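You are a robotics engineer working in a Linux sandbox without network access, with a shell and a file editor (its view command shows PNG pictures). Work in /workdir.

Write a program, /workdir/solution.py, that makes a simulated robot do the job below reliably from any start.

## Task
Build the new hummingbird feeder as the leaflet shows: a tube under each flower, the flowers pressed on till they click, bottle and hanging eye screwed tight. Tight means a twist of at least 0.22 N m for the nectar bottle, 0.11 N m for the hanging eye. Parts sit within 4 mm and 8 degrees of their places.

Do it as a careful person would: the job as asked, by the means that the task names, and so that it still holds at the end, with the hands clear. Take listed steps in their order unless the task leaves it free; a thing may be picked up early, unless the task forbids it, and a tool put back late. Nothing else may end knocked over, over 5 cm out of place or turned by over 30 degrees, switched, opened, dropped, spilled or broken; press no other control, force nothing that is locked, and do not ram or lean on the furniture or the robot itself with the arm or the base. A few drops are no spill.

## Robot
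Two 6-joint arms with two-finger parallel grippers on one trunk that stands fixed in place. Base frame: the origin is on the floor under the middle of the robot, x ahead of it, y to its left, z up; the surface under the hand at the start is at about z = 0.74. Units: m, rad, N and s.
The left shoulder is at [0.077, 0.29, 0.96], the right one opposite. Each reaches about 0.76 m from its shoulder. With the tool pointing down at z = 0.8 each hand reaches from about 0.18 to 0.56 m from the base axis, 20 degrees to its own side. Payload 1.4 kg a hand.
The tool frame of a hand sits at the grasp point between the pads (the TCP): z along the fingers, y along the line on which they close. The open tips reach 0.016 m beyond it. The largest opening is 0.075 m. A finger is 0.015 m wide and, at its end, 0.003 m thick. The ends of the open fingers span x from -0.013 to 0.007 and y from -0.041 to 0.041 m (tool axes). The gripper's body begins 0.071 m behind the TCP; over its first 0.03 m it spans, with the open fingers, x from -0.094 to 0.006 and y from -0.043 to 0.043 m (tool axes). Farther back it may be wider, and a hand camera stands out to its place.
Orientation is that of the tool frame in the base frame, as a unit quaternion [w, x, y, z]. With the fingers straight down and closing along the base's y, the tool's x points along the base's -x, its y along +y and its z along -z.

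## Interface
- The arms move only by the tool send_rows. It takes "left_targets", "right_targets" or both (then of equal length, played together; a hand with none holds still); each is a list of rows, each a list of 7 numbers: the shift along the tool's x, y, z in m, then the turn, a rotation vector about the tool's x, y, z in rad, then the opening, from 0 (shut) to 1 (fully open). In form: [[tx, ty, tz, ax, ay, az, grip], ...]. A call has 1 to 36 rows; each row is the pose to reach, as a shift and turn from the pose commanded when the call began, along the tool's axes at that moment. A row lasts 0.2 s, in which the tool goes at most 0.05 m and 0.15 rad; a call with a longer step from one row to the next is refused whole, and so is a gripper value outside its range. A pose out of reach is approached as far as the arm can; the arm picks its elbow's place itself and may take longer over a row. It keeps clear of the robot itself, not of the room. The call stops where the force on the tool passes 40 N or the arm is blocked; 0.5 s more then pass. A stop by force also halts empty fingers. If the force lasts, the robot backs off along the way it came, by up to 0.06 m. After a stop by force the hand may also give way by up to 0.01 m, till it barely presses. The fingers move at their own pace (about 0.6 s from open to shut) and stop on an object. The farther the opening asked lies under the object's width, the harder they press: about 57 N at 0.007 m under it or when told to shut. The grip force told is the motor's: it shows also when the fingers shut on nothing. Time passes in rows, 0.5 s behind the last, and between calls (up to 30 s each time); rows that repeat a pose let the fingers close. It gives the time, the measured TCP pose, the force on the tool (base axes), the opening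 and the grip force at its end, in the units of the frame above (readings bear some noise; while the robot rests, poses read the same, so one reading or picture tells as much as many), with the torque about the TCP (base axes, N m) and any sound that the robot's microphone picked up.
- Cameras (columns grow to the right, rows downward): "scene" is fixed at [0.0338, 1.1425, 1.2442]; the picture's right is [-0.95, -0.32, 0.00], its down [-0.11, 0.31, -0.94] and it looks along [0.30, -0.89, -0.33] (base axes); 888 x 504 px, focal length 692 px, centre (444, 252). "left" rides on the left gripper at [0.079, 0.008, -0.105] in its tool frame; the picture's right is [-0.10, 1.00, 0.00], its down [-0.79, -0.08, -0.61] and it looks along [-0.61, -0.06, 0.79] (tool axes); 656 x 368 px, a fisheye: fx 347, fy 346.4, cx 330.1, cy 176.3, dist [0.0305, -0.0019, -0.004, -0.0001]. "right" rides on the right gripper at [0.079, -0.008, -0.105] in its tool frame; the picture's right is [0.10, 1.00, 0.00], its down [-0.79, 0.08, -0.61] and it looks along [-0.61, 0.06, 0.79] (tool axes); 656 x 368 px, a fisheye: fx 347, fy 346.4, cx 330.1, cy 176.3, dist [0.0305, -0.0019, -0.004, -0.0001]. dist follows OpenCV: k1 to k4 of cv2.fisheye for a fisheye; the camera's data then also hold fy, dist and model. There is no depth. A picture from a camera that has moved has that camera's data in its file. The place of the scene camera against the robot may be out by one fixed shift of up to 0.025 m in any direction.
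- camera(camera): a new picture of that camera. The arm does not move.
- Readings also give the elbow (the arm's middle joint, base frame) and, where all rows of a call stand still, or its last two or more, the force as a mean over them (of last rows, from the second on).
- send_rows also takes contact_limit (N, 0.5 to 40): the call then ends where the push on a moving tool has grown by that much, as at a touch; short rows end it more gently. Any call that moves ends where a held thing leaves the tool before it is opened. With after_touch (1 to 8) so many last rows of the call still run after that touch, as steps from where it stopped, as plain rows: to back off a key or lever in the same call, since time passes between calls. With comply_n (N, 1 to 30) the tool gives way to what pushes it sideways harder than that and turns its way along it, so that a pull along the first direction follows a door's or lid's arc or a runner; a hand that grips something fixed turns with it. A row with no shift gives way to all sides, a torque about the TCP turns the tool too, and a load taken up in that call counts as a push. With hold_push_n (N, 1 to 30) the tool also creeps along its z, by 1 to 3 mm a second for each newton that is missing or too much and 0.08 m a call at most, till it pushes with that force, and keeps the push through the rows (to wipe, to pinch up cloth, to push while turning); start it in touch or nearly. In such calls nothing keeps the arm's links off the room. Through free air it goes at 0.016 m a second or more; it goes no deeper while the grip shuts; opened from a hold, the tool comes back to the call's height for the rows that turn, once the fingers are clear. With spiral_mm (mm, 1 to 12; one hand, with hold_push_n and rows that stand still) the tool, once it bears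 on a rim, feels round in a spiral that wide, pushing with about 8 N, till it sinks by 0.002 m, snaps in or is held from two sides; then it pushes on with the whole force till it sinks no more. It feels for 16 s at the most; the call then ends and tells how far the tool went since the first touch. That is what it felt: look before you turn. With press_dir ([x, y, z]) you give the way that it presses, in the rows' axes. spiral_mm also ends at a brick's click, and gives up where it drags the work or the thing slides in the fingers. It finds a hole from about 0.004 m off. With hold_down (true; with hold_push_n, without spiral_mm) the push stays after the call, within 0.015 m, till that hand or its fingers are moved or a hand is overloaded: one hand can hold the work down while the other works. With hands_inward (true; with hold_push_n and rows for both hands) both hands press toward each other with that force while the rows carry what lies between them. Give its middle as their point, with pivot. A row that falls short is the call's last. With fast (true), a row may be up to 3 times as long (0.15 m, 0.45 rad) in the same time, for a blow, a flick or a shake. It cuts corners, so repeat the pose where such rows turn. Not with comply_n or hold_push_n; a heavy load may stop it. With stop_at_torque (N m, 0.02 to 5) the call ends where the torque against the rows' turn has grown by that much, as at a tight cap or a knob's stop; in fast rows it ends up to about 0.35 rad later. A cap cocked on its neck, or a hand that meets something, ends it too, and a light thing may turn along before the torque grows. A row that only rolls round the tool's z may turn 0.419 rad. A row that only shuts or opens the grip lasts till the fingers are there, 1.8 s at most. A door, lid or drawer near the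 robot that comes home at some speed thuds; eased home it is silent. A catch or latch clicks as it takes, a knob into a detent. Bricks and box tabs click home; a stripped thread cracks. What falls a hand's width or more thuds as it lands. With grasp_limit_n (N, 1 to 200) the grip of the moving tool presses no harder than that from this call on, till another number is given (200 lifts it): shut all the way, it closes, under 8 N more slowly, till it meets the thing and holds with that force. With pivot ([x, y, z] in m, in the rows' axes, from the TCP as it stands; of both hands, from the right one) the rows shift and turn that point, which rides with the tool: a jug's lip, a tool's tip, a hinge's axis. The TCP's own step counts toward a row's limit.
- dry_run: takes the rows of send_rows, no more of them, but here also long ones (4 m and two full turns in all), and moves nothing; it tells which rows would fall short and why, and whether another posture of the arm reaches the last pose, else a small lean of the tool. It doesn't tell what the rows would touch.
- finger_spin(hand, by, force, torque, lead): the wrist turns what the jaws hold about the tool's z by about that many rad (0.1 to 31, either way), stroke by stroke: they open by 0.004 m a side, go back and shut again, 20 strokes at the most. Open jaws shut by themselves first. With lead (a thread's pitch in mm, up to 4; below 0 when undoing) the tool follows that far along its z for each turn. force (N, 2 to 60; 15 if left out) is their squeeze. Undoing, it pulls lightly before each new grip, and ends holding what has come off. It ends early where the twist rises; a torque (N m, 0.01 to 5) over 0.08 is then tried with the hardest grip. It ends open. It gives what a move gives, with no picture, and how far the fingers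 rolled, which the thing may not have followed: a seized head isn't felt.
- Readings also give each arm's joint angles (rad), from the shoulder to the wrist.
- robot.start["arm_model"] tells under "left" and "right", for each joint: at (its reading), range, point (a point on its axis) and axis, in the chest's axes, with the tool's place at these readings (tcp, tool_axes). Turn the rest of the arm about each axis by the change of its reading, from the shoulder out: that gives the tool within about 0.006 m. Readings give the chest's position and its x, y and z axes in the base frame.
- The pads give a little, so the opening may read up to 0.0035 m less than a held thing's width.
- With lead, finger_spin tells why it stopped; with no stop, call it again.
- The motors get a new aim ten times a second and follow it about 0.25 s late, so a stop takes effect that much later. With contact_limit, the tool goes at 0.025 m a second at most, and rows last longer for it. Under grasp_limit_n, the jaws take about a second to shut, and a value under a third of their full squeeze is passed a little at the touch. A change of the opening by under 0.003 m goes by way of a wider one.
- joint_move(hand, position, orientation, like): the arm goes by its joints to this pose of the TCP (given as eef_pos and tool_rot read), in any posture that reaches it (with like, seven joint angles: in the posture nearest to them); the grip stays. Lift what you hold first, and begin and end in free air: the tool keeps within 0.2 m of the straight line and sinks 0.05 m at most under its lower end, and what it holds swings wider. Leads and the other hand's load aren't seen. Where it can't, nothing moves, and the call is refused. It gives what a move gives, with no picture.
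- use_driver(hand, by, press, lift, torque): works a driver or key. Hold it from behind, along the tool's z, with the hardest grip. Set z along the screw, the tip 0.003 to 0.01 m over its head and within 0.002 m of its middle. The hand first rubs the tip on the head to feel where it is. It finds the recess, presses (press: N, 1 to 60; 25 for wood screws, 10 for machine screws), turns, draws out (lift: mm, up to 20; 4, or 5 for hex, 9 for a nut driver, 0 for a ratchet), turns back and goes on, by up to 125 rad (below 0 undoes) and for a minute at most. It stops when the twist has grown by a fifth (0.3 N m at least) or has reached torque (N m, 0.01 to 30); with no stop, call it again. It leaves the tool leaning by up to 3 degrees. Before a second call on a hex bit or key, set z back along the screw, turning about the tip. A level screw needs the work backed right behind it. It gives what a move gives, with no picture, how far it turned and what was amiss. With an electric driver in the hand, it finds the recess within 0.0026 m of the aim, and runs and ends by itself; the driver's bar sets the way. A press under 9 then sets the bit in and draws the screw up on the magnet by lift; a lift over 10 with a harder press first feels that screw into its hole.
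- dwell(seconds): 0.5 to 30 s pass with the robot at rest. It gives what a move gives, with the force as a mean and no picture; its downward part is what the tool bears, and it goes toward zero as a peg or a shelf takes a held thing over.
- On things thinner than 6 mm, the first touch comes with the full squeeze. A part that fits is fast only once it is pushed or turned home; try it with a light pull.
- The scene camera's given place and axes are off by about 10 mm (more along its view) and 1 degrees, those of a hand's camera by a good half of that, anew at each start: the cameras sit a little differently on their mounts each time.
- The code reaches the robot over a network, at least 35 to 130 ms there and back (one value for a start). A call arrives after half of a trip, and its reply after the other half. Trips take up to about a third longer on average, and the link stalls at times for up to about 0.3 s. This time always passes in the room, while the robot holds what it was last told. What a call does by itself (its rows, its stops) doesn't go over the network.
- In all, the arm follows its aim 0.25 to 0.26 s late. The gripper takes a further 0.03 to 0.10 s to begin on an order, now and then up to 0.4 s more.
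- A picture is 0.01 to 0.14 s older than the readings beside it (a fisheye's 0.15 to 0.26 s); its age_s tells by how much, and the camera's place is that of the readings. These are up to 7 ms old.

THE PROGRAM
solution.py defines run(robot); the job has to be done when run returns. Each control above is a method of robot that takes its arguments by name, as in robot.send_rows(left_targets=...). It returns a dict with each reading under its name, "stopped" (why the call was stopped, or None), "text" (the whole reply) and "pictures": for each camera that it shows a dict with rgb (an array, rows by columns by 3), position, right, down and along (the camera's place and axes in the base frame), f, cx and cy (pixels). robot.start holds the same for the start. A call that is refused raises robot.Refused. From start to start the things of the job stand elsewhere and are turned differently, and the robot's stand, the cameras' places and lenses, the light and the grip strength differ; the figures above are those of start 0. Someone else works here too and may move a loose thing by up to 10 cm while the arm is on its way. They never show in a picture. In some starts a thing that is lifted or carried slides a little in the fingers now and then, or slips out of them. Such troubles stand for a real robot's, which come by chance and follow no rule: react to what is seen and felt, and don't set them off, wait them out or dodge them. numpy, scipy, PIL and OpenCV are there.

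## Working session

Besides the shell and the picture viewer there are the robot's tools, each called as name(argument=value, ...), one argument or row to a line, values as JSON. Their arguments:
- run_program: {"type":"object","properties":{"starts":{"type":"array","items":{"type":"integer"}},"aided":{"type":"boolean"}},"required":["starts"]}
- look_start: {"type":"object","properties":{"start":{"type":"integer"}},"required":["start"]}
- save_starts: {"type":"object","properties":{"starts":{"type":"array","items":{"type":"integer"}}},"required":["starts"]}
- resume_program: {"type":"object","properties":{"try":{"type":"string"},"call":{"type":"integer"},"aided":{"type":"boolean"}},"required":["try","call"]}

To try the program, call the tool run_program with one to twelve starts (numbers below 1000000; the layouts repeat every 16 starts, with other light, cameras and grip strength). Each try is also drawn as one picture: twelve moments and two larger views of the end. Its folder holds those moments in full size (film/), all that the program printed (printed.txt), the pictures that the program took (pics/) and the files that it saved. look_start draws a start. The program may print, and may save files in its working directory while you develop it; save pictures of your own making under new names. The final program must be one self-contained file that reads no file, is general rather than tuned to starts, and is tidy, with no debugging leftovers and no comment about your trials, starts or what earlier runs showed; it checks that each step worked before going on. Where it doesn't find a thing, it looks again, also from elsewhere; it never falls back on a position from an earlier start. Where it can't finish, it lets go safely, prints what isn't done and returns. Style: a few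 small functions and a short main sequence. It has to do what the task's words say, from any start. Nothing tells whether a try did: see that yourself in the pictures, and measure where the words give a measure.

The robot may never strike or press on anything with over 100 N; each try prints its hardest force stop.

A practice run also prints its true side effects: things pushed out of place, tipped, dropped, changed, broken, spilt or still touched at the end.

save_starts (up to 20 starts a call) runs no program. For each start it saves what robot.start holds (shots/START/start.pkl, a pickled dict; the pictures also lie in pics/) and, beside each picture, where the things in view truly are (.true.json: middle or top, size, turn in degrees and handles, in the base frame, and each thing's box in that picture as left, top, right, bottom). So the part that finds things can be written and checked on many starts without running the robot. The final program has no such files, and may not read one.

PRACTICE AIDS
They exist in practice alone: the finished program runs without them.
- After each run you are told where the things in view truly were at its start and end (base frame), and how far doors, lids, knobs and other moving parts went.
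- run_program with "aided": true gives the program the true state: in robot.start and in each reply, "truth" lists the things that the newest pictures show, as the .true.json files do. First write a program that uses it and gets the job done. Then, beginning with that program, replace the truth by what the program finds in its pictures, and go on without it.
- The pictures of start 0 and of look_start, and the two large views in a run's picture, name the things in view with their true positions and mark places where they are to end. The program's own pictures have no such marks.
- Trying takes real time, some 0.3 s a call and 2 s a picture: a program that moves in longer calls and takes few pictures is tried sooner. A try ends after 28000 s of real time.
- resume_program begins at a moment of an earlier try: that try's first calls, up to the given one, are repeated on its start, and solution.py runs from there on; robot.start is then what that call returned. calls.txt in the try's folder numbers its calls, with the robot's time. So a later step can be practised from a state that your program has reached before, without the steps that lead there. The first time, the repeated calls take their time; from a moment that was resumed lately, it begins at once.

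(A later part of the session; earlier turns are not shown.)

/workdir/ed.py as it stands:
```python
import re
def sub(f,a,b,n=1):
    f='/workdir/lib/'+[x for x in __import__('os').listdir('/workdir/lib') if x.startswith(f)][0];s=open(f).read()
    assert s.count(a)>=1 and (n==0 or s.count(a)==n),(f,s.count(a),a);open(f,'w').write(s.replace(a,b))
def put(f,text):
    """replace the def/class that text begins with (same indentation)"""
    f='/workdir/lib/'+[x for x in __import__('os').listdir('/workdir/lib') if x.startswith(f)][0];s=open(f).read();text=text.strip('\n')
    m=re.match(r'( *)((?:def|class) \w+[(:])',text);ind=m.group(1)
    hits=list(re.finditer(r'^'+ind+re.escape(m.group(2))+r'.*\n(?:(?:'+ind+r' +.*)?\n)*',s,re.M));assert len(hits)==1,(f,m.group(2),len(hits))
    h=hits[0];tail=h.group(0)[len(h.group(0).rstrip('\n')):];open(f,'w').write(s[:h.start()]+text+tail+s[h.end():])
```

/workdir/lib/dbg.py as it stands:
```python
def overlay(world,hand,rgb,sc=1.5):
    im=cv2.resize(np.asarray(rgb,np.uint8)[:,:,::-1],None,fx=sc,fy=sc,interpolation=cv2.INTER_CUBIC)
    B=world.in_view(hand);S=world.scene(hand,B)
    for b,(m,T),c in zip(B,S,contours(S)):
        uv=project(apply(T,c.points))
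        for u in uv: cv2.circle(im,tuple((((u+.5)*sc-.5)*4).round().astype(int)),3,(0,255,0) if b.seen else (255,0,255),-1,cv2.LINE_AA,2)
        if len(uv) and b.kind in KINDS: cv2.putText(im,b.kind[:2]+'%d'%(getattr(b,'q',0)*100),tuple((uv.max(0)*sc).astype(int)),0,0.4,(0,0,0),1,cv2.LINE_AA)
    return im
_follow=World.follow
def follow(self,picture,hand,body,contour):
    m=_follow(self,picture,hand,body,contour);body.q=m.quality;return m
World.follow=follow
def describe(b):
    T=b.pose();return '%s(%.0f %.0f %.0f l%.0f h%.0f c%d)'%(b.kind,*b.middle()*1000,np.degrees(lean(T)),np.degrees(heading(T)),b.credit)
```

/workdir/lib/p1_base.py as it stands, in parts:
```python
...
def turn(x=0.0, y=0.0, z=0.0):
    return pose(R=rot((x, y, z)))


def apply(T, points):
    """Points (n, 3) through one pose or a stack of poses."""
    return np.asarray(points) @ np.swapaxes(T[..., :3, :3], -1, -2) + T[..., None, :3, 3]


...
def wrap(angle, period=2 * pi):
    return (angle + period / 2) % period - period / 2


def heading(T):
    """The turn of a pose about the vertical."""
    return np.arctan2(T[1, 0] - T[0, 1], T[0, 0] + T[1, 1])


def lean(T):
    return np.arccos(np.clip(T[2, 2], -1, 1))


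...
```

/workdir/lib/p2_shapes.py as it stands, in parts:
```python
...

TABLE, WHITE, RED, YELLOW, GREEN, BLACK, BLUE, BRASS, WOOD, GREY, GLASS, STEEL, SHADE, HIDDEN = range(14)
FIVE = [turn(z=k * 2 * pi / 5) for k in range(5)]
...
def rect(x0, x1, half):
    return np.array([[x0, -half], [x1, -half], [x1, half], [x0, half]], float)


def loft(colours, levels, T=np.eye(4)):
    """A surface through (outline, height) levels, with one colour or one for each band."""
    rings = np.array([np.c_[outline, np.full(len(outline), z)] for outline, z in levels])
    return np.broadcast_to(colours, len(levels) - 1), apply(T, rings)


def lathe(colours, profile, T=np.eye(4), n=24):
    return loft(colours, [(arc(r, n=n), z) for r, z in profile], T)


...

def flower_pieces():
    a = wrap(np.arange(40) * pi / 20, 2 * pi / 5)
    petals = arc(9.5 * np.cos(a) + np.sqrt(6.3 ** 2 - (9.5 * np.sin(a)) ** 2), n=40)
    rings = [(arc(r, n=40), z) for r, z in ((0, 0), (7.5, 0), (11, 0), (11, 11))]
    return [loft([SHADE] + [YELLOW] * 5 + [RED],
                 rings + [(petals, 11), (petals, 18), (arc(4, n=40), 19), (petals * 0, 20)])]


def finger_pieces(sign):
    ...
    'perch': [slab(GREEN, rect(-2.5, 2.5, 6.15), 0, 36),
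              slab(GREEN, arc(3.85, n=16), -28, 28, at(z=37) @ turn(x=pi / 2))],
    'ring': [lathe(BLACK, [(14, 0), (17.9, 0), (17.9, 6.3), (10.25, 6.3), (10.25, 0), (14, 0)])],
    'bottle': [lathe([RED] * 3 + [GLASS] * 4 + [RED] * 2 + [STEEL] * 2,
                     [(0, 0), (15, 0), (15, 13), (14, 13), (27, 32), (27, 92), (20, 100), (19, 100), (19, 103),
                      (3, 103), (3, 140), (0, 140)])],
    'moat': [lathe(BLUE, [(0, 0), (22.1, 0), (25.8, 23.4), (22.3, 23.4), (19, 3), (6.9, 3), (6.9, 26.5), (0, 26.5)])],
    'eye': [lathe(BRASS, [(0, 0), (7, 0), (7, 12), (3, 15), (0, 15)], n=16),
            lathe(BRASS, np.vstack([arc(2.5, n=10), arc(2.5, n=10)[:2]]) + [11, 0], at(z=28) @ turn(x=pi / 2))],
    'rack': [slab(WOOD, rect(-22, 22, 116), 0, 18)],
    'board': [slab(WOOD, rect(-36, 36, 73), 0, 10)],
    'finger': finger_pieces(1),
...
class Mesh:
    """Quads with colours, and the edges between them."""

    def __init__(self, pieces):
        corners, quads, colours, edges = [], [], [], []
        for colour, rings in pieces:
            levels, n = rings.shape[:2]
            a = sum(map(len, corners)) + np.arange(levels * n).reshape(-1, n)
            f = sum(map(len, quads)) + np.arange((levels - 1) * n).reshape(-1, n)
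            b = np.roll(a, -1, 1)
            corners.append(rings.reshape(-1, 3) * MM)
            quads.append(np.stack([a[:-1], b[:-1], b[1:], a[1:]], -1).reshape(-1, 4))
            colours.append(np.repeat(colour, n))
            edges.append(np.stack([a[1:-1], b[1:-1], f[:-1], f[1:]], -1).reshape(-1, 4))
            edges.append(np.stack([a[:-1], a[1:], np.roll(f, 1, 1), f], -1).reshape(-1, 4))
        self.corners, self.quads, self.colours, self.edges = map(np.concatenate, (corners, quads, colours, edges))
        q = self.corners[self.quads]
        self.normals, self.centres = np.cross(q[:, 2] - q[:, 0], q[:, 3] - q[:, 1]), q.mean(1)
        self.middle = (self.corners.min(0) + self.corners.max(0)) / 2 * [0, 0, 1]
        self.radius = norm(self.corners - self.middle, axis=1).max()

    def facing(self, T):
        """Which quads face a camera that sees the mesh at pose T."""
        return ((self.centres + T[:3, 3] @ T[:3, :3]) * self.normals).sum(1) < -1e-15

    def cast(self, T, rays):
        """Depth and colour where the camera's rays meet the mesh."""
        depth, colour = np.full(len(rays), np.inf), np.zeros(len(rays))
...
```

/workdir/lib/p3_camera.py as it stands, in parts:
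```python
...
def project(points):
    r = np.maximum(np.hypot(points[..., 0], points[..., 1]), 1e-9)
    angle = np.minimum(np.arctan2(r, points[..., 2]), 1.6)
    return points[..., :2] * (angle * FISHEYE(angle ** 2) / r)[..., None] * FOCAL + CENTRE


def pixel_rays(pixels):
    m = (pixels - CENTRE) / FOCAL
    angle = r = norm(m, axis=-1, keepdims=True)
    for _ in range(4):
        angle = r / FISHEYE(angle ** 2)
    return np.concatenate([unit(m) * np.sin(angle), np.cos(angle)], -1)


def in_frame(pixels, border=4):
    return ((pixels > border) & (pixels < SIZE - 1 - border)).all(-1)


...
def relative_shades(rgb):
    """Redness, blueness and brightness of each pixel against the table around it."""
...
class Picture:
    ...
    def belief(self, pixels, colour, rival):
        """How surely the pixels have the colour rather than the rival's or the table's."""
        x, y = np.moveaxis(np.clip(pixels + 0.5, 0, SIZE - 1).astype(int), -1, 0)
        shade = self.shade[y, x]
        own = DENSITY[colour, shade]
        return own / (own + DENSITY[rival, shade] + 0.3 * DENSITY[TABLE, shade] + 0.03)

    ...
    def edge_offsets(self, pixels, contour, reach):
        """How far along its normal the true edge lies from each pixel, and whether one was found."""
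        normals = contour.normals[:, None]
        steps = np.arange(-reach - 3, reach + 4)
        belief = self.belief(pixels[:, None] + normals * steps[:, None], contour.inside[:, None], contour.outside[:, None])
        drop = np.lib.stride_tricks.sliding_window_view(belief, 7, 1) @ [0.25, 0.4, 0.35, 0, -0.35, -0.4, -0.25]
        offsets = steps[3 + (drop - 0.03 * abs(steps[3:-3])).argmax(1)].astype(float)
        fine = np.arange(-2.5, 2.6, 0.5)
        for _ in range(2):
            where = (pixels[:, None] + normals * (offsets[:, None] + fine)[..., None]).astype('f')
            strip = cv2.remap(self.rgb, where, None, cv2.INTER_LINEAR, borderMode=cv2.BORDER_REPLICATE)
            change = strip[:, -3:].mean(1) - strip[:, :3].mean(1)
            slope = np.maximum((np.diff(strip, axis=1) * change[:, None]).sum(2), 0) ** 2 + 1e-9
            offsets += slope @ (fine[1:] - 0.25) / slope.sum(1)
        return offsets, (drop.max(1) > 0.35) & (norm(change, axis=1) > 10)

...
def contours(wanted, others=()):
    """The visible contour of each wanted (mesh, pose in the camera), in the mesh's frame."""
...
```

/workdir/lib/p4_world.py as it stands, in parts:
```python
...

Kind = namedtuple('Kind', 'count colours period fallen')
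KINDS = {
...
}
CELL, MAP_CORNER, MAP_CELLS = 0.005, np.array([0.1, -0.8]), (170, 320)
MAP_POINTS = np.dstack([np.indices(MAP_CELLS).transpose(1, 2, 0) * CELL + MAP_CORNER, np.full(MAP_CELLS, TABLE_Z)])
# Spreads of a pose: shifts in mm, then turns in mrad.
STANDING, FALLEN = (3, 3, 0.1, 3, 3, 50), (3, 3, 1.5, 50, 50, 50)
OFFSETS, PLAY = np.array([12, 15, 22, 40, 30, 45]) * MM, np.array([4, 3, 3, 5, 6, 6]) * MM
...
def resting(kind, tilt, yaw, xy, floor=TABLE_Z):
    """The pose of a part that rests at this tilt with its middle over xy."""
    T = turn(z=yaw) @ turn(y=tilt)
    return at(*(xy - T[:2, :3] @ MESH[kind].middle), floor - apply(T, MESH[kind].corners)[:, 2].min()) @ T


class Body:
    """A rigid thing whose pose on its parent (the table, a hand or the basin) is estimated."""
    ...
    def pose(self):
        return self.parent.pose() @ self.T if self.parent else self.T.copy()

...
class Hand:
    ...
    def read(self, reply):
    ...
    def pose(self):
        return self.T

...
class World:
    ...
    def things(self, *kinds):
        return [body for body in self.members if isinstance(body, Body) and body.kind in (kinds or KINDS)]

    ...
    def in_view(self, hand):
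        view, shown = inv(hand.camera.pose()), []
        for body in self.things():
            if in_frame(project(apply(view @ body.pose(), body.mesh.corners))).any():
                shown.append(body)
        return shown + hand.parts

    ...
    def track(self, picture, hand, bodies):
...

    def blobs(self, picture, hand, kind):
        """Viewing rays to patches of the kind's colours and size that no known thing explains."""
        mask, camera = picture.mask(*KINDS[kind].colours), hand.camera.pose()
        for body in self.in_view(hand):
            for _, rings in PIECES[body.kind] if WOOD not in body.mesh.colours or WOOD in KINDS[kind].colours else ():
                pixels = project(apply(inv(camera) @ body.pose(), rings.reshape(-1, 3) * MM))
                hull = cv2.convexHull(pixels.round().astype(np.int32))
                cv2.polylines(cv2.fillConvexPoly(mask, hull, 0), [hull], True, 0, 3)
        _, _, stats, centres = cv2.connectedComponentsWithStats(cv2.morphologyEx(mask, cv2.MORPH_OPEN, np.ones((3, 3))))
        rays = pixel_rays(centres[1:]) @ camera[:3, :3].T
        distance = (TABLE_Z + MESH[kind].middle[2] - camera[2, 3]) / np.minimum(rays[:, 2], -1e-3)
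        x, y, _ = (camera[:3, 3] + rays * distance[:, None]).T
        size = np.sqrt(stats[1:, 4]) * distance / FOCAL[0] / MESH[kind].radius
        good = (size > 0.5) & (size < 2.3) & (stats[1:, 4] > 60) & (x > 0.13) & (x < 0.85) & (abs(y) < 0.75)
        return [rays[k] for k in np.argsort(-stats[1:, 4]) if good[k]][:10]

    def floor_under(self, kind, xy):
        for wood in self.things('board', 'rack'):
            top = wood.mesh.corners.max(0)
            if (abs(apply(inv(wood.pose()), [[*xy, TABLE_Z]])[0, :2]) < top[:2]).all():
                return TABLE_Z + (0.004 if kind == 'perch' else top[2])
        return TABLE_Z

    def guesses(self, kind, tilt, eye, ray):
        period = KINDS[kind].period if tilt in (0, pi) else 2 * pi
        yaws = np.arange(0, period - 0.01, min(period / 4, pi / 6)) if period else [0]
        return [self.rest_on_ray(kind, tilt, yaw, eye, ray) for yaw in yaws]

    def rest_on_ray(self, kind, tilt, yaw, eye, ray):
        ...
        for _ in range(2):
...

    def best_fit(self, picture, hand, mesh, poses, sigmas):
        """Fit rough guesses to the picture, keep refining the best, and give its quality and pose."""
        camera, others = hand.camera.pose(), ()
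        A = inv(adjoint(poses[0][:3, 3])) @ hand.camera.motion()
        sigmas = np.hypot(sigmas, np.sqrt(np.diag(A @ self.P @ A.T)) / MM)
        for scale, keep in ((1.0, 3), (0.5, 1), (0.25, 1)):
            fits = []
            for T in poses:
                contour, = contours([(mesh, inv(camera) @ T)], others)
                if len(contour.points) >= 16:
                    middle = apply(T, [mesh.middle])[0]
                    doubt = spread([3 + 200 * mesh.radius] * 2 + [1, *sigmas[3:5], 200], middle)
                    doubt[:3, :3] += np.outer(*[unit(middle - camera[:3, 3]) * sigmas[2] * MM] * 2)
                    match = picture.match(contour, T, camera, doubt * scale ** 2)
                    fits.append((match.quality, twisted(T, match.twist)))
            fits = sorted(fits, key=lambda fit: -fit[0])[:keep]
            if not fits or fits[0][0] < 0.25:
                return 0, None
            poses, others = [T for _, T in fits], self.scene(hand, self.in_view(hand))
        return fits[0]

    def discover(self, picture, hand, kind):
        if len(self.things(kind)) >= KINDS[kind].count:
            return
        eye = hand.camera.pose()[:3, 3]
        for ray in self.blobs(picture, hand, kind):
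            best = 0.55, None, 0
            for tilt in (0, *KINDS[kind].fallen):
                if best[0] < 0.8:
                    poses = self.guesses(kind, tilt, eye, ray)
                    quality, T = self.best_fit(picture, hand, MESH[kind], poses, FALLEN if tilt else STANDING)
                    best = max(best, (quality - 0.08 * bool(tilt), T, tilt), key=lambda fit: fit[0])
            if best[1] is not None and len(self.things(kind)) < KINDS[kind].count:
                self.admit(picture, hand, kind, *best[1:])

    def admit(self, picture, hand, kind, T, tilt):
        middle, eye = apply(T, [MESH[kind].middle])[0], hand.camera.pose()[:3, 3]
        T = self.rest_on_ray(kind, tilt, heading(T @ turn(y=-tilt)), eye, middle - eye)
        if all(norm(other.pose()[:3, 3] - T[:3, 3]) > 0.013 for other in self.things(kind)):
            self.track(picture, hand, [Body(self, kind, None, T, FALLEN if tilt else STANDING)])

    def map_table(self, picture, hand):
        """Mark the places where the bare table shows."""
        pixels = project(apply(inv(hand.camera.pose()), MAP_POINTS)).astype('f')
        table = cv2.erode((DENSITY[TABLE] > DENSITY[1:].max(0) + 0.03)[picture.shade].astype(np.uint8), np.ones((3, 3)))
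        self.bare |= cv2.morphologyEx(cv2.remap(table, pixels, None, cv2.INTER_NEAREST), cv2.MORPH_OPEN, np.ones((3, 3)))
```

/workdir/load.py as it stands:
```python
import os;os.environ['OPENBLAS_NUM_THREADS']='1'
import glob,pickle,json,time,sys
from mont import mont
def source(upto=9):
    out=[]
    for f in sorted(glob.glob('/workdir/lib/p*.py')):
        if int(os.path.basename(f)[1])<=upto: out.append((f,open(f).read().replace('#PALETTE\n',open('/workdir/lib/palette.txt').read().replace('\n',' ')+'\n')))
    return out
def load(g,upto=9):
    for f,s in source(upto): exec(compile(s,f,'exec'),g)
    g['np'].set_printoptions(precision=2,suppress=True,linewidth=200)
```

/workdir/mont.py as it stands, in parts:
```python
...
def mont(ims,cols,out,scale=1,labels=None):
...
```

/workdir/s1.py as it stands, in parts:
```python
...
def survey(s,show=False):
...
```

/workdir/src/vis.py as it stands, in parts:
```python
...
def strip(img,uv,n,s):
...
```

```bash
cd /workdir; cat > e.py <<'E'
from ed import *
put('p2','''
def flower_pieces():
    a = wrap(np.arange(40) * pi / 20, 2 * pi / 5)
    petals = arc(9.2 * np.cos(a) + np.sqrt(6.8 ** 2 - (9.2 * np.sin(a)) ** 2), n=40)
    rings = [(arc(r, n=40), z) for r, z in ((0, 0), (7.5, 0), (11.2, 0), (11.2, 12.5))]
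    return [loft([SHADE] + [YELLOW] * 5 + [RED],
                 rings + [(petals, 12.5), (petals, 18), (arc(3.8, n=40), 18), (petals * 0, 18.5)])]
''')
sub('p2','''[(0, 0), (15, 0), (15, 13), (14, 13), (27, 32), (27, 92), (20, 100), (19, 100), (19, 103),
                      (3, 103), (3, 140), (0, 140)]''','''[(0, 0), (16, 0), (16, 14), (15.4, 14), (28, 33), (28, 91.5), (22, 97.5), (19.5, 97.5),
                      (19.5, 100), (2.8, 100), (2.8, 134.5), (0, 134.5)]''')
sub('p2','(7, 0), (7, 12), (3, 15), (0, 15)','(7.4, 0), (7.4, 12), (0, 12)')
sub('p2','[11, 0], at(z=28)','[11.6, 0], at(z=26.3)')
sub('p2','rect(-22, 22, 116), 0, 18','rect(-22, 22, 115.6), 0, 17.5');sub('p2','rect(-36, 36, 73), 0, 10','rect(-34.8, 34.8, 74.3), 0, 11');sub('p2','at(z=37)','at(z=37.4)')
sub('p3','''        return offsets, (drop.max(1) > 0.35) & (norm(change, axis=1) > 10)''','''        contrast = norm(change, axis=1) / norm(strip.mean(1), axis=1)
        return offsets, (drop.max(1) > 0.35) * np.clip(contrast * 10 - 0.6, 0, 1)''')
sub('p3','and whether one was found','and how clearly it shows (0 to 1)')
E
python3 e.py; python3 s1.py
cat > pal1.py <<'E'
from s1 import *
N='TABLE WHITE RED YELLOW GREEN BLACK BLUE BRASS WOOD GREY GLASS STEEL SHADE'.split()
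R=[r for f in sys.argv[1:] for rec in pickle.load(open(f,'rb')).values() for r in rec];X={c:[] for c in range(14)};rng=np.random.default_rng(0)
for r in R:
    F=np.dstack(relative_shades(r['rgb'].astype('f')));V=inv(r['cam']);S=[(MESH[k],V@T) for k,T,_,_ in r['B']];C=contours(S)
    good=np.array([seen and not(k in('tube','moat','flower') and lean(T)>.3) for k,T,seen,_ in r['B']]+[True])
    for (m,T),c,g,b in zip(S,C,good,r['B']):
        if not g or len(c.points)<5: continue
        uv=project(apply(T,c.points))
        for sg in (-1,1) if b[0] in KINDS else (-1,):
            d=rng.uniform(1.3,3.5,(len(uv),1))*sg;p=uv+c.normals*d;k,_,col=cast(S,np.vstack([p,p+c.normals*sg*1.3]));k=k[:len(p)];col=col.reshape(2,-1)
            ok=good[k]&(col[0]==col[1])&in_frame(p,1);f=F[tuple(p[ok].round().astype(int).T[::-1])]
            for cc in set(col[0][ok]): X[cc].append(f[col[0][ok]==cc])
def gmm(x,K):
    x=x[rng.permutation(len(x))[:20000]].astype(float);mu=x[np.argsort(x[:,2])[(np.arange(K)*2+1)*len(x)//(2*K)]];mu[:,:2]=np.median(x[:,:2],0);S=[np.cov(x.T)]*K;pi_=np.ones(K)/K
    for it in range(40):
        d=np.array([(((x-m)@inv(s))*(x-m)).sum(1) for m,s in zip(mu,S)]);p=np.array([w*(1+a/12)**-7.5/np.sqrt(np.linalg.det(s)) for a,s,w in zip(d,S,pi_)]);p/=p.sum(0)+0.02
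        pi_=p.mean(1);u=p*15/(12+d);mu=u@x/u.sum(1)[:,None];S=[((x-m).T*w)@(x-m)/q.sum()+np.diag([.07,.07,.07])**2 for m,w,q in zip(mu,u,p)]
    return zip(mu,S,pi_)
with open('lib/palette.txt','w') as f:
    for c in range(13):
        x=np.vstack(X[c])
        for m,S,w in gmm(x,2 if c in(TABLE,WHITE,RED,SHADE) else 1):
            line='    (%s, %s, %s),\n'%(N[c],tuple((m.round(2)+0).tolist()),tuple((np.linalg.cholesky(S)[np.tril_indices(3)].round(2)+0).tolist()));f.write(line);print(line[:-1],len(x),round(w,2))
E
python3 pal1.py rec.pkl; python3 s1.py
```

```text
18 4.2s missing {} err [1. 2. 1. 2. 1. 2. 1. 2. 2. 2. 2. 4. 2. 1.] ['moat(469 415 752 l178 h106 c2)', 'flower(513 -487 752 l79 h178 c2)', 'bottle(608 -94 767 l89 h84 c2)']
19 7.1s missing {} err [2. 1. 0. 2. 4. 2. 5. 2. 2. 3. 4. 6. 4. 3.] []
20 6.9s missing {} err [  1.   1.   1.   0.   0.   0. 178.   0.   0.   1.   2.   0.   0.   1.] ['tube(305 378 746 l82 h98 c2)']
21 4.3s missing {} err [1. 1. 2. 2. 4. 1. 1. 1. 1. 2. 2. 2. 2. 2.] ['tube(249 -71 755 l178 h-147 c2)']
22 3.9s missing {'bottle': 1} err [1. 1. 0. 1. 0. 1. 1. 1. 1. 1. 1. 1. 0. 1.] ['tube(251 229 756 l0 h-0 c1)', 'perch(311 -214 765 l0 h87 c1)']
25 4.0s missing {} err [1. 1. 1. 1. 1. 1. 1. 1. 1. 1. 0. 1. 1. 1.] ['tube(255 254 756 l0 h-3 c1)']
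26 5.3s missing {} err [0. 2. 1. 2. 1. 2. 1. 2. 2. 2. 2. 1. 1. 1.] []
27 3.1s missing {'eye': 1} err [1. 2. 1. 2. 1. 3. 1. 2. 1. 2. 2. 1. 1. 1.] ['bottle(345 -216 766 l89 h-177 c2)', 'tube(279 -57 746 l83 h-99 c2)']
29 5.1s missing {'rack': 1, 'bottle': 1} err [1. 1. 0. 1. 1. 2. 0. 2. 0. 2. 0. 0. 1. 1.] []
31 2.6s missing {} err [1. 1. 1. 1. 2. 1. 1. 2. 0. 2. 1. 1. 0. 1.] []
    (TABLE, (0.79, -0.9, -0.06), (0.47, -0.42, 0.47, 0.1, -0.03, 0.21)), 52082 0.17
    (TABLE, (0.08, -0.06, -0.14), (0.18, -0.11, 0.15, -0.01, -0.01, 0.17)), 52082 0.82
    (WHITE, (0.7, -0.64, -0.04), (0.15, -0.12, 0.14, 0.04, 0.01, 0.19)), 11846 0.25
    (WHITE, (0.8, -0.72, 0.42), (0.11, -0.06, 0.11, 0.04, -0.01, 0.15)), 11846 0.75
    (RED, (2.45, -1.39, 0.15), (0.22, -0.15, 0.8, 0.03, -0.17, 0.15)), 9686 0.21
    (RED, (2.59, -0.94, 0.32), (0.14, -0.11, 0.15, 0.03, -0.03, 0.1)), 9686 0.78
    (YELLOW, (1.36, -2.6, 0.38), (0.17, -0.04, 0.22, -0.08, -0.09, 0.19)), 10549 0.99
    (GREEN, (-1.13, -2.0, -0.15), (0.29, 0.05, 0.17, -0.08, 0.05, 0.17)), 10024 0.93
    (BLACK, (0.71, -0.5, -0.74), (0.16, -0.12, 0.15, 0.07, -0.03, 0.2)), 2464 1.0
    (BLUE, (-1.22, 1.31, -0.39), (0.3, -0.13, 0.14, -0.06, -0.11, 0.19)), 1891 1.0
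    (BRASS, (1.39, -2.18, 0.0), (0.16, -0.13, 0.18, 0.05, -0.06, 0.25)), 1471 0.97
    (WOOD, (1.4, -1.66, 0.17), (0.16, -0.07, 0.18, 0.0, -0.06, 0.22)), 19038 0.98
    (GREY, (0.79, -0.44, -0.49), (0.22, -0.16, 0.18, 0.08, -0.01, 0.2)), 21452 0.99
    (GLASS, (0.66, -0.53, 0.39), (0.26, -0.07, 0.14, 0.03, -0.05, 0.11)), 2296 0.99
    (STEEL, (0.95, -0.74, 0.23), (0.25, -0.04, 0.15, -0.07, -0.05, 0.26)), 594 0.99
    (SHADE, (2.29, -0.5, -0.38), (0.46, -0.23, 0.2, 0.05, 0.04, 0.21)), 2607 0.6
    (SHADE, (0.93, -0.96, -0.12), (0.1, -0.06, 0.12, -0.06, 0.07, 0.22)), 2607 0.4
18 2.5s missing {'rack': 1} err [1. 2. 1. 2. 2. 3. 2. 3. 2. 3. 2. 4. 3. 3.] ['moat(469 415 752 l178 h106 c2)', 'bottle(607 -93 767 l89 h84 c2)']
19 2.8s missing {} err [1. 0. 1. 1. 2. 1. 2. 1. 0. 1. 2. 2. 2. 1.] []
20 4.1s missing {} err [1. 1. 1. 0. 1. 0. 0. 0. 1. 1. 2. 1. 0. 1.] []
21 3.3s missing {'rack': 1} err [1. 1. 2. 2. 1. 1. 1. 1. 1. 2. 2. 1. 2. 2.] []
22 4.1s missing {'rack': 1, 'bottle': 1} err [1. 2. 0. 1. 0. 2. 1. 1. 1. 1. 1. 1. 1. 0.] []
25 4.3s missing {'tube': 1} err [  1.   1.   1.   1. 208.   1.   1.   0.   2.   1.   0.   1.   1.   1.] ['tube(255 253 756 l0 h-2 c1)']
26 3.9s missing {} err [0. 2. 1. 1. 1. 1. 0. 1. 2. 2. 2. 1. 0. 0.] []
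27 3.3s missing {'rack': 1} err [1. 1. 1. 1. 1. 1. 1. 1. 2. 1. 3. 2. 1. 1.] ['bottle(346 -216 766 l89 h-177 c2)', 'tube(281 -57 745 l83 h-99 c2)', 'eye(213 -573 760 l0 h63 c1)']
29 3.7s missing {'rack': 1, 'bottle': 1} err [0. 1. 0. 1. 1. 2. 0. 3. 1. 2. 0. 1. 2. 1.] []
31 2.8s missing {} err [1. 1. 1. 1. 1. 1. 1. 2. 1. 1. 1. 1. 0. 1.] []
```

```bash
cd /workdir; sed -i '/(TABLE, (0.79/d; /(RED, (2.45/d' lib/palette.txt; cat >> lib/palette.txt <<'E'
    (RED, (2.5, -0.8, 0.0), (0.25, -0.15, 0.2, 0.0, 0.0, 0.2)),
    (SHADE, (0.6, -0.6, -0.6), (0.35, -0.2, 0.25, 0.0, 0.0, 0.25)),
E
sed -i '/(SHADE, (0.93/d' lib/palette.txt; cat > s6.py <<'E'
from s1 import *
ims=[];lab=[]
for s,ids in ((22,(1,10)),(29,(1,10)),(25,(0,)),(27,(3,))):
    a,_,w=survey(s,True);ims+=[a[i][:420] for i in ids];lab+=[(s,i) for i in ids]
mont(ims,2,'v/m.png',1,lab)
E
python3 s6.py
```

```text
22 4.4s missing {'bottle': 1} err [1. 1. 0. 1. 1. 1. 2. 1. 1. 1. 2. 1. 0. 1.] ['tube(251 229 756 l0 h-0 c1)']
29 4.0s missing {'rack': 1, 'bottle': 1} err [0. 1. 0. 1. 1. 2. 0. 3. 1. 2. 0. 0. 2. 1.] []
25 4.5s missing {'eye': 1} err [2. 1. 1. 1. 1. 1. 1. 0. 1. 1. 0. 1. 1. 1.] ['tube(255 254 756 l0 h-2 c1)']
27 2.9s missing {} err [1. 2. 1. 2. 1. 2. 1. 1. 1. 1. 1. 0. 1. 1.] ['bottle(346 -216 766 l89 h-177 c2)', 'tube(279 -57 746 l82 h-99 c2)', 'eye(209 -580 760 l0 h63 c1)']
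```

View /workdir/v/m.png

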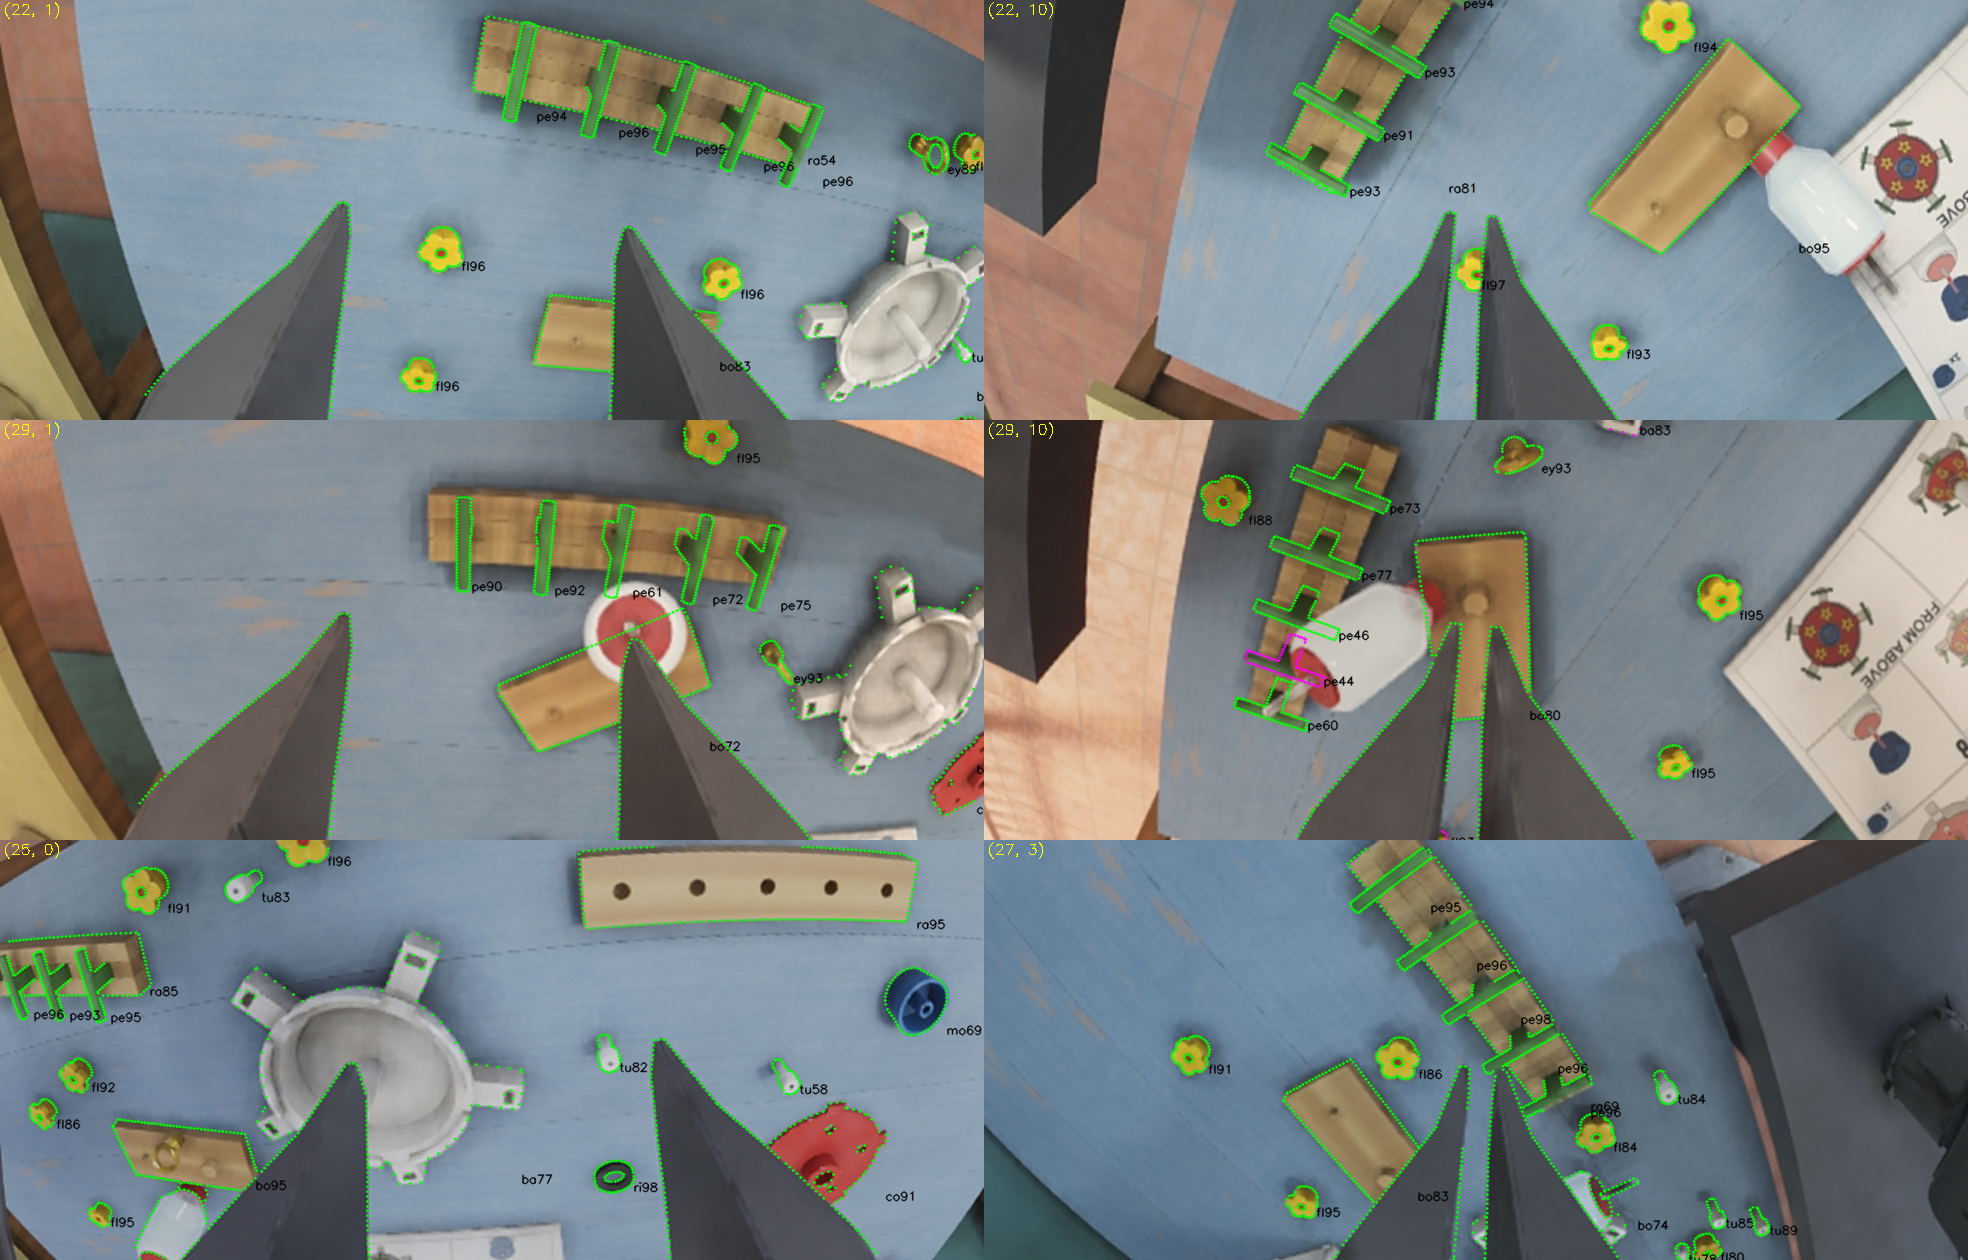

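```bash
cd /workdir; cat > e.py <<'E'
from ed import *
sub('p2','BLUE, BRASS, WOOD, GREY, GLASS, STEEL, SHADE, HIDDEN = range(14)','BLUE, NAVY, BRASS, WOOD, GREY, GLASS, STEEL, SHADE, HIDDEN = range(15)')
sub('p2','''[lathe(BLUE, [(0, 0), (22.1, 0), (25.8, 23.4), (22.3, 23.4), (19, 3), (6.9, 3), (6.9, 26.5), (0, 26.5)])]''','''[lathe([BLUE, NAVY, BLUE, NAVY, NAVY, NAVY, BLUE, NAVY],
                   [(3.7, 0), (22.1, 0), (25.8, 23.4), (22.3, 23.4), (19, 3), (6.9, 3), (6.9, 26.5), (3.7, 26.5), (3.7, 0)])]''')
sub('p2','''        self.radius = norm(self.corners - self.middle, axis=1).max()
''','''        self.radius = norm(self.corners - self.middle, axis=1).max()
        area, rng = norm(self.normals, axis=1), np.random.default_rng(0)
        quad = rng.choice(len(q), 20000, p=area / area.sum())
        u, v = np.clip(rng.uniform(-0.15, 1.15, (2, len(quad), 1)), 0, 1)
        dots = (q[quad, 0] * u + q[quad, 1] * (1 - u)) * v + (q[quad, 3] * u + q[quad, 2] * (1 - u)) * (1 - v)
        thinned = np.sort(np.unique(dots // min(0.005, self.radius / 6), axis=0, return_index=True)[1])
        self.dots, self.dot_quads = dots[thinned], quad[thinned]
''')
sub('p2','Quads with colours, and the edges between them.','Coloured quads, the edges between them, and dots spread over the surface.')
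put('p3','''
    def mask(self, colours, odds):
        """Where one of the colours is that many times as likely as any other."""
        own, other = DENSITY[list(colours)].max(0), np.delete(DENSITY, colours, 0).max(0)
        return ((own > odds * other) & (own > DENSITY[TABLE] * (TABLE not in colours) + 0.03))[self.shade].astype(np.uint8)

    def likeness(self, mesh, T):
        """How well the colours agree where each of the poses T would show the mesh."""
        dots, quads = apply(T, mesh.dots[:200]), mesh.dot_quads[:200]
        front = (mesh.normals[quads] @ T[:, :3, :3].transpose(0, 2, 1) * dots).sum(2) < 0
        colours = mesh.colours[quads]
        weight = front / np.sqrt(np.bincount(colours)[colours])
        return (self.belief(project(dots), colours, WHITE * (colours != WHITE)) * weight).sum(1) / weight.sum(1)
''')
s=open('lib/p4_world.py').read()
a=s.index("Kind = namedtuple");b=s.index("CELL, MAP")
s=s[:a]+'''# How many there are, the turn after which one looks the same (0: any), the tilts at which it can rest,
# and the patches by which it is spotted: colours, height on its axis and size in mm.
Kind = namedtuple('Kind', 'count period tilts patches')
KINDS = {
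    'basin': Kind(1, 2 * pi / 5, (0,), [((WHITE,), 22, 150)]),
    'cover': Kind(1, 2 * pi / 5, (0,), [((RED,), 5, 115)]),
    'bottle': Kind(1, 0, (0, pi / 2, 1.2, 0.85), [((GLASS,), 60, 60), ((RED,), 99, 26), ((RED,), 6, 22)]),
    'moat': Kind(1, 0, (0, pi, 1.41), [((BLUE, NAVY), 13, 47)]),
    'ring': Kind(1, 0, (0,), [((BLACK,), 3, 26)]),
    'perch': Kind(5, pi, (0, 1.54), [((GREEN,), 33, 25)]),
    'rack': Kind(2, pi, (0,), [((WOOD, GREEN), 12, 110)]),
    'board': Kind(1, pi, (0,), [((WOOD,), 6, 95)]),
    'flower': Kind(5, 2 * pi / 5, (0, pi, 1.3), [((YELLOW,), 12, 26)]),
    'eye': Kind(1, pi, (0, 1.72), [((BRASS, YELLOW), 20, 20)]),
    'tube': Kind(5, 0, (0, 1.43, pi), [((WHITE,), 19, 16)]),
}
WOODEN = ('rack', 'board')
'''+s[b:]
a=s.index("    def guesses(");b=s.index("    def best_fit")
s=s[:a]+'''    def rest_on_ray(self, kind, tilt, yaw, eye, ray, height):
        """The resting pose that has the point at this height of its axis on the ray."""
        floor, T = TABLE_Z, resting(kind, tilt, yaw, 0, 0)
        point = apply(T, [[0, 0, height]])[0]
        for _ in range(2):
            xy = (eye + ray * (floor + point[2] - eye[2]) / ray[2] - point)[:2]
            floor = self.floor_under(kind, tilt, xy)
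        return at(*xy, floor) @ T

    def guesses(self, picture, camera, kind, tilt, ray, height):
        period = KINDS[kind].period if tilt in (0, pi) else 2 * pi
        yaws = np.arange(0, period - 0.01, pi / 10) if period else [0]
        poses = np.array([self.rest_on_ray(kind, tilt, yaw, camera[:3, 3], ray, height) for yaw in yaws])
        likeness = picture.likeness(MESH[kind], inv(camera) @ poses)
        return [poses[k] for k in np.argsort(-likeness)[:4] if likeness[k] > 0.3]

'''+s[b:]
open('lib/p4_world.py','w').write(s)
put('p4','''
    def blobs(self, picture, hand, kind):
        """Viewing rays to the kind's patches that no known thing explains, each with the patch's height."""
        camera, unexplained = hand.camera.pose(), np.ones(SIZE[::-1], np.uint8)
        for body in self.in_view(hand):
            for _, rings in PIECES[body.kind] if (body.kind in WOODEN) == (kind in WOODEN) else ():
                pixels = project(apply(inv(camera) @ body.pose(), rings.reshape(-1, 3) * MM))
                hull = cv2.convexHull(pixels.round().astype(np.int32))
                cv2.polylines(cv2.fillConvexPoly(unexplained, hull, 0), [hull], True, 0, 3)
        for colours, height, size in KINDS[kind].patches:
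            tried = []
            for odds in (0.3, 3):
                mask = cv2.morphologyEx(picture.mask(colours, odds) & unexplained, cv2.MORPH_OPEN, np.ones((2, 2)))
                _, _, stats, centres = cv2.connectedComponentsWithStats(cv2.morphologyEx(mask, cv2.MORPH_CLOSE, np.ones((3, 3))))
                for area, ray in zip(stats[1:, 4], pixel_rays(centres[1:]) @ camera[:3, :3].T):
                    distance = (TABLE_Z + min(height, 50) * MM - camera[2, 3]) / min(ray[2], -1e-3)
                    x, y, _ = camera[:3, 3] + ray * distance
                    fits = 0.55 < np.sqrt(area) * distance / FOCAL[0] / (size * MM) < 1.6
                    if fits and area > 50 and 0.13 < x < 0.85 and abs(y) < 0.75 and all(norm(ray - r) > 0.01 for r in tried):
                        tried.append(ray)
                        yield ray, height * MM
''')
put('p4','''
    def floor_under(self, kind, tilt, xy):
        if kind == 'perch' and not tilt:
            return TABLE_Z + 0.004
        for wood in self.things(*WOODEN) if MESH[kind].radius < 0.04 else ():
            top = wood.mesh.corners.max(0)
            if (abs(apply(inv(wood.pose()), [[*xy, TABLE_Z]])[0, :2]) < top[:2]).all():
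                return TABLE_Z + top[2]
        return TABLE_Z
''')
put('p4','''
    def discover(self, picture, hand, kind):
        """Try each resting pose of a missing kind on each unexplained patch, and admit what fits."""
        for ray, height in self.blobs(picture, hand, kind) if self.lacks(kind) else ():
            best = 0.55, None, 0
            for tilt in KINDS[kind].tilts if self.lacks(kind) else ():
                poses = self.guesses(picture, hand.camera.pose(), kind, tilt, ray, height) if best[0] < 0.85 else []
                if poses:
                    quality, T = self.best_fit(picture, hand, MESH[kind], poses, FALLEN if tilt % pi else STANDING)
                    best = max(best, (quality - 0.08 * bool(tilt), T, tilt), key=lambda fit: fit[0])
            if best[1] is not None:
                self.admit(picture, hand, kind, *best[1:])

    def lacks(self, kind):
        return len(self.things(kind)) < KINDS[kind].count
''')
put('p4','''
    def admit(self, picture, hand, kind, T, tilt):
        middle, eye = apply(T, [MESH[kind].middle])[0], hand.camera.pose()[:3, 3]
        yaw = np.arctan2(T[1, 2], T[0, 2]) if tilt % pi else heading(T @ turn(y=-tilt))
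        T = self.rest_on_ray(kind, lean(T) if tilt % pi else tilt, yaw, eye, middle - eye, MESH[kind].middle[2])
        if all(norm(other.pose()[:3, 3] - T[:3, 3]) > 0.013 for other in self.things(kind)):
            self.track(picture, hand, [Body(self, kind, None, T, FALLEN if tilt % pi else STANDING)])
''')
sub('p4','(3, 3, 1.5, 50, 50, 50)','(3, 3, 2, 90, 90, 70)')
sub('p4','cv2.erode((DENSITY[TABLE] > DENSITY[1:].max(0) + 0.03)[picture.shade].astype(np.uint8), np.ones((3, 3)))','cv2.erode(picture.mask([TABLE], 1), np.ones((3, 3)))')
E
python3 e.py; sed -i 's/(BLUE, .*/(BLUE, (-1.0, 1.1, -0.05), (0.35, -0.2, 0.16, 0.0, 0.0, 0.15)),\n    (NAVY, (-1.22, 1.31, -0.6), (0.35, -0.2, 0.16, 0.0, 0.0, 0.25)),/' lib/palette.txt; sed -i 's/BLUE BRASS/BLUE NAVY BRASS/; s/range(14)/range(15)/; s/range(13)/range(14)/' pal1.py; cat > s7.py <<'E'
from s1 import *
ims=[];S=(18,19,20,21,22,25,26,27,29,31)
for s in S:
    _,_,w=survey(s);im=np.dstack([w.bare*120]*3);im=cv2.resize(im,None,fx=2,fy=2,interpolation=0)
    for b in w.things():
        for p in apply(b.pose(),b.mesh.dots): cv2.circle(im,tuple((((p[:2]-MAP_CORNER)/CELL)*2+.5).round().astype(int)[::-1]),0,(0,255,0) if b.credit>1 else (0,0,255))
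    ims.append(im[::-1,::-1])
mont(ims[1:],3,'v/m.png',1,S[1:])
E
python3 s7.py
```

```text
18 2.8s missing {} err [1. 2. 1. 2. 1. 2. 1. 2. 2. 2. 2. 2. 2. 1.] ['bottle(608 -93 767 l89 h84 c2)']
19 3.6s missing {} err [1. 0. 1. 1. 1. 1. 2. 1. 0. 1. 1. 1. 2. 1.] []
20 5.2s missing {} err [1. 1. 1. 1. 1. 1. 1. 1. 0. 1. 1. 1. 1. 2.] []
21 3.9s missing {} err [2. 6. 2. 7. 4. 8. 1. 9. 3. 9. 4. 5. 8. 4.] []
22 3.9s missing {} err [1. 1. 1. 1. 1. 1. 2. 2. 1. 1. 2. 1. 1. 0.] ['bottle(603 -189 797 l45 h-3 c2)']
25 5.2s missing {'tube': 1} err [  1.   1.   1.   1. 207.   1.   1.   0.   1.   1.   1.   1.   1.   1.] ['tube(255 254 756 l0 h-2 c1)']
26 3.8s missing {} err [0. 1. 1. 1. 0. 1. 1. 1. 2. 1. 1. 1. 1. 1.] []
27 3.9s missing {} err [1. 2. 1. 2. 1. 2. 1. 1. 1. 1. 1. 0. 1. 1.] ['bottle(345 -217 766 l89 h-177 c2)', 'tube(279 -58 746 l82 h-99 c2)', 'eye(209 -580 760 l0 h62 c1)']
29 3.5s missing {} err [1. 1. 1. 0. 0. 2. 1. 0. 1. 1. 1. 1. 2. 2.] ['bottle(350 -359 806 l38 h-149 c2)']
31 3.0s missing {} err [ 1.  0.  1. 45.  1.  1.  1.  1.  1.  1.  1.  1.  0.  1.] ['perch(351 -242 737 l102 h-90 c1)']
```

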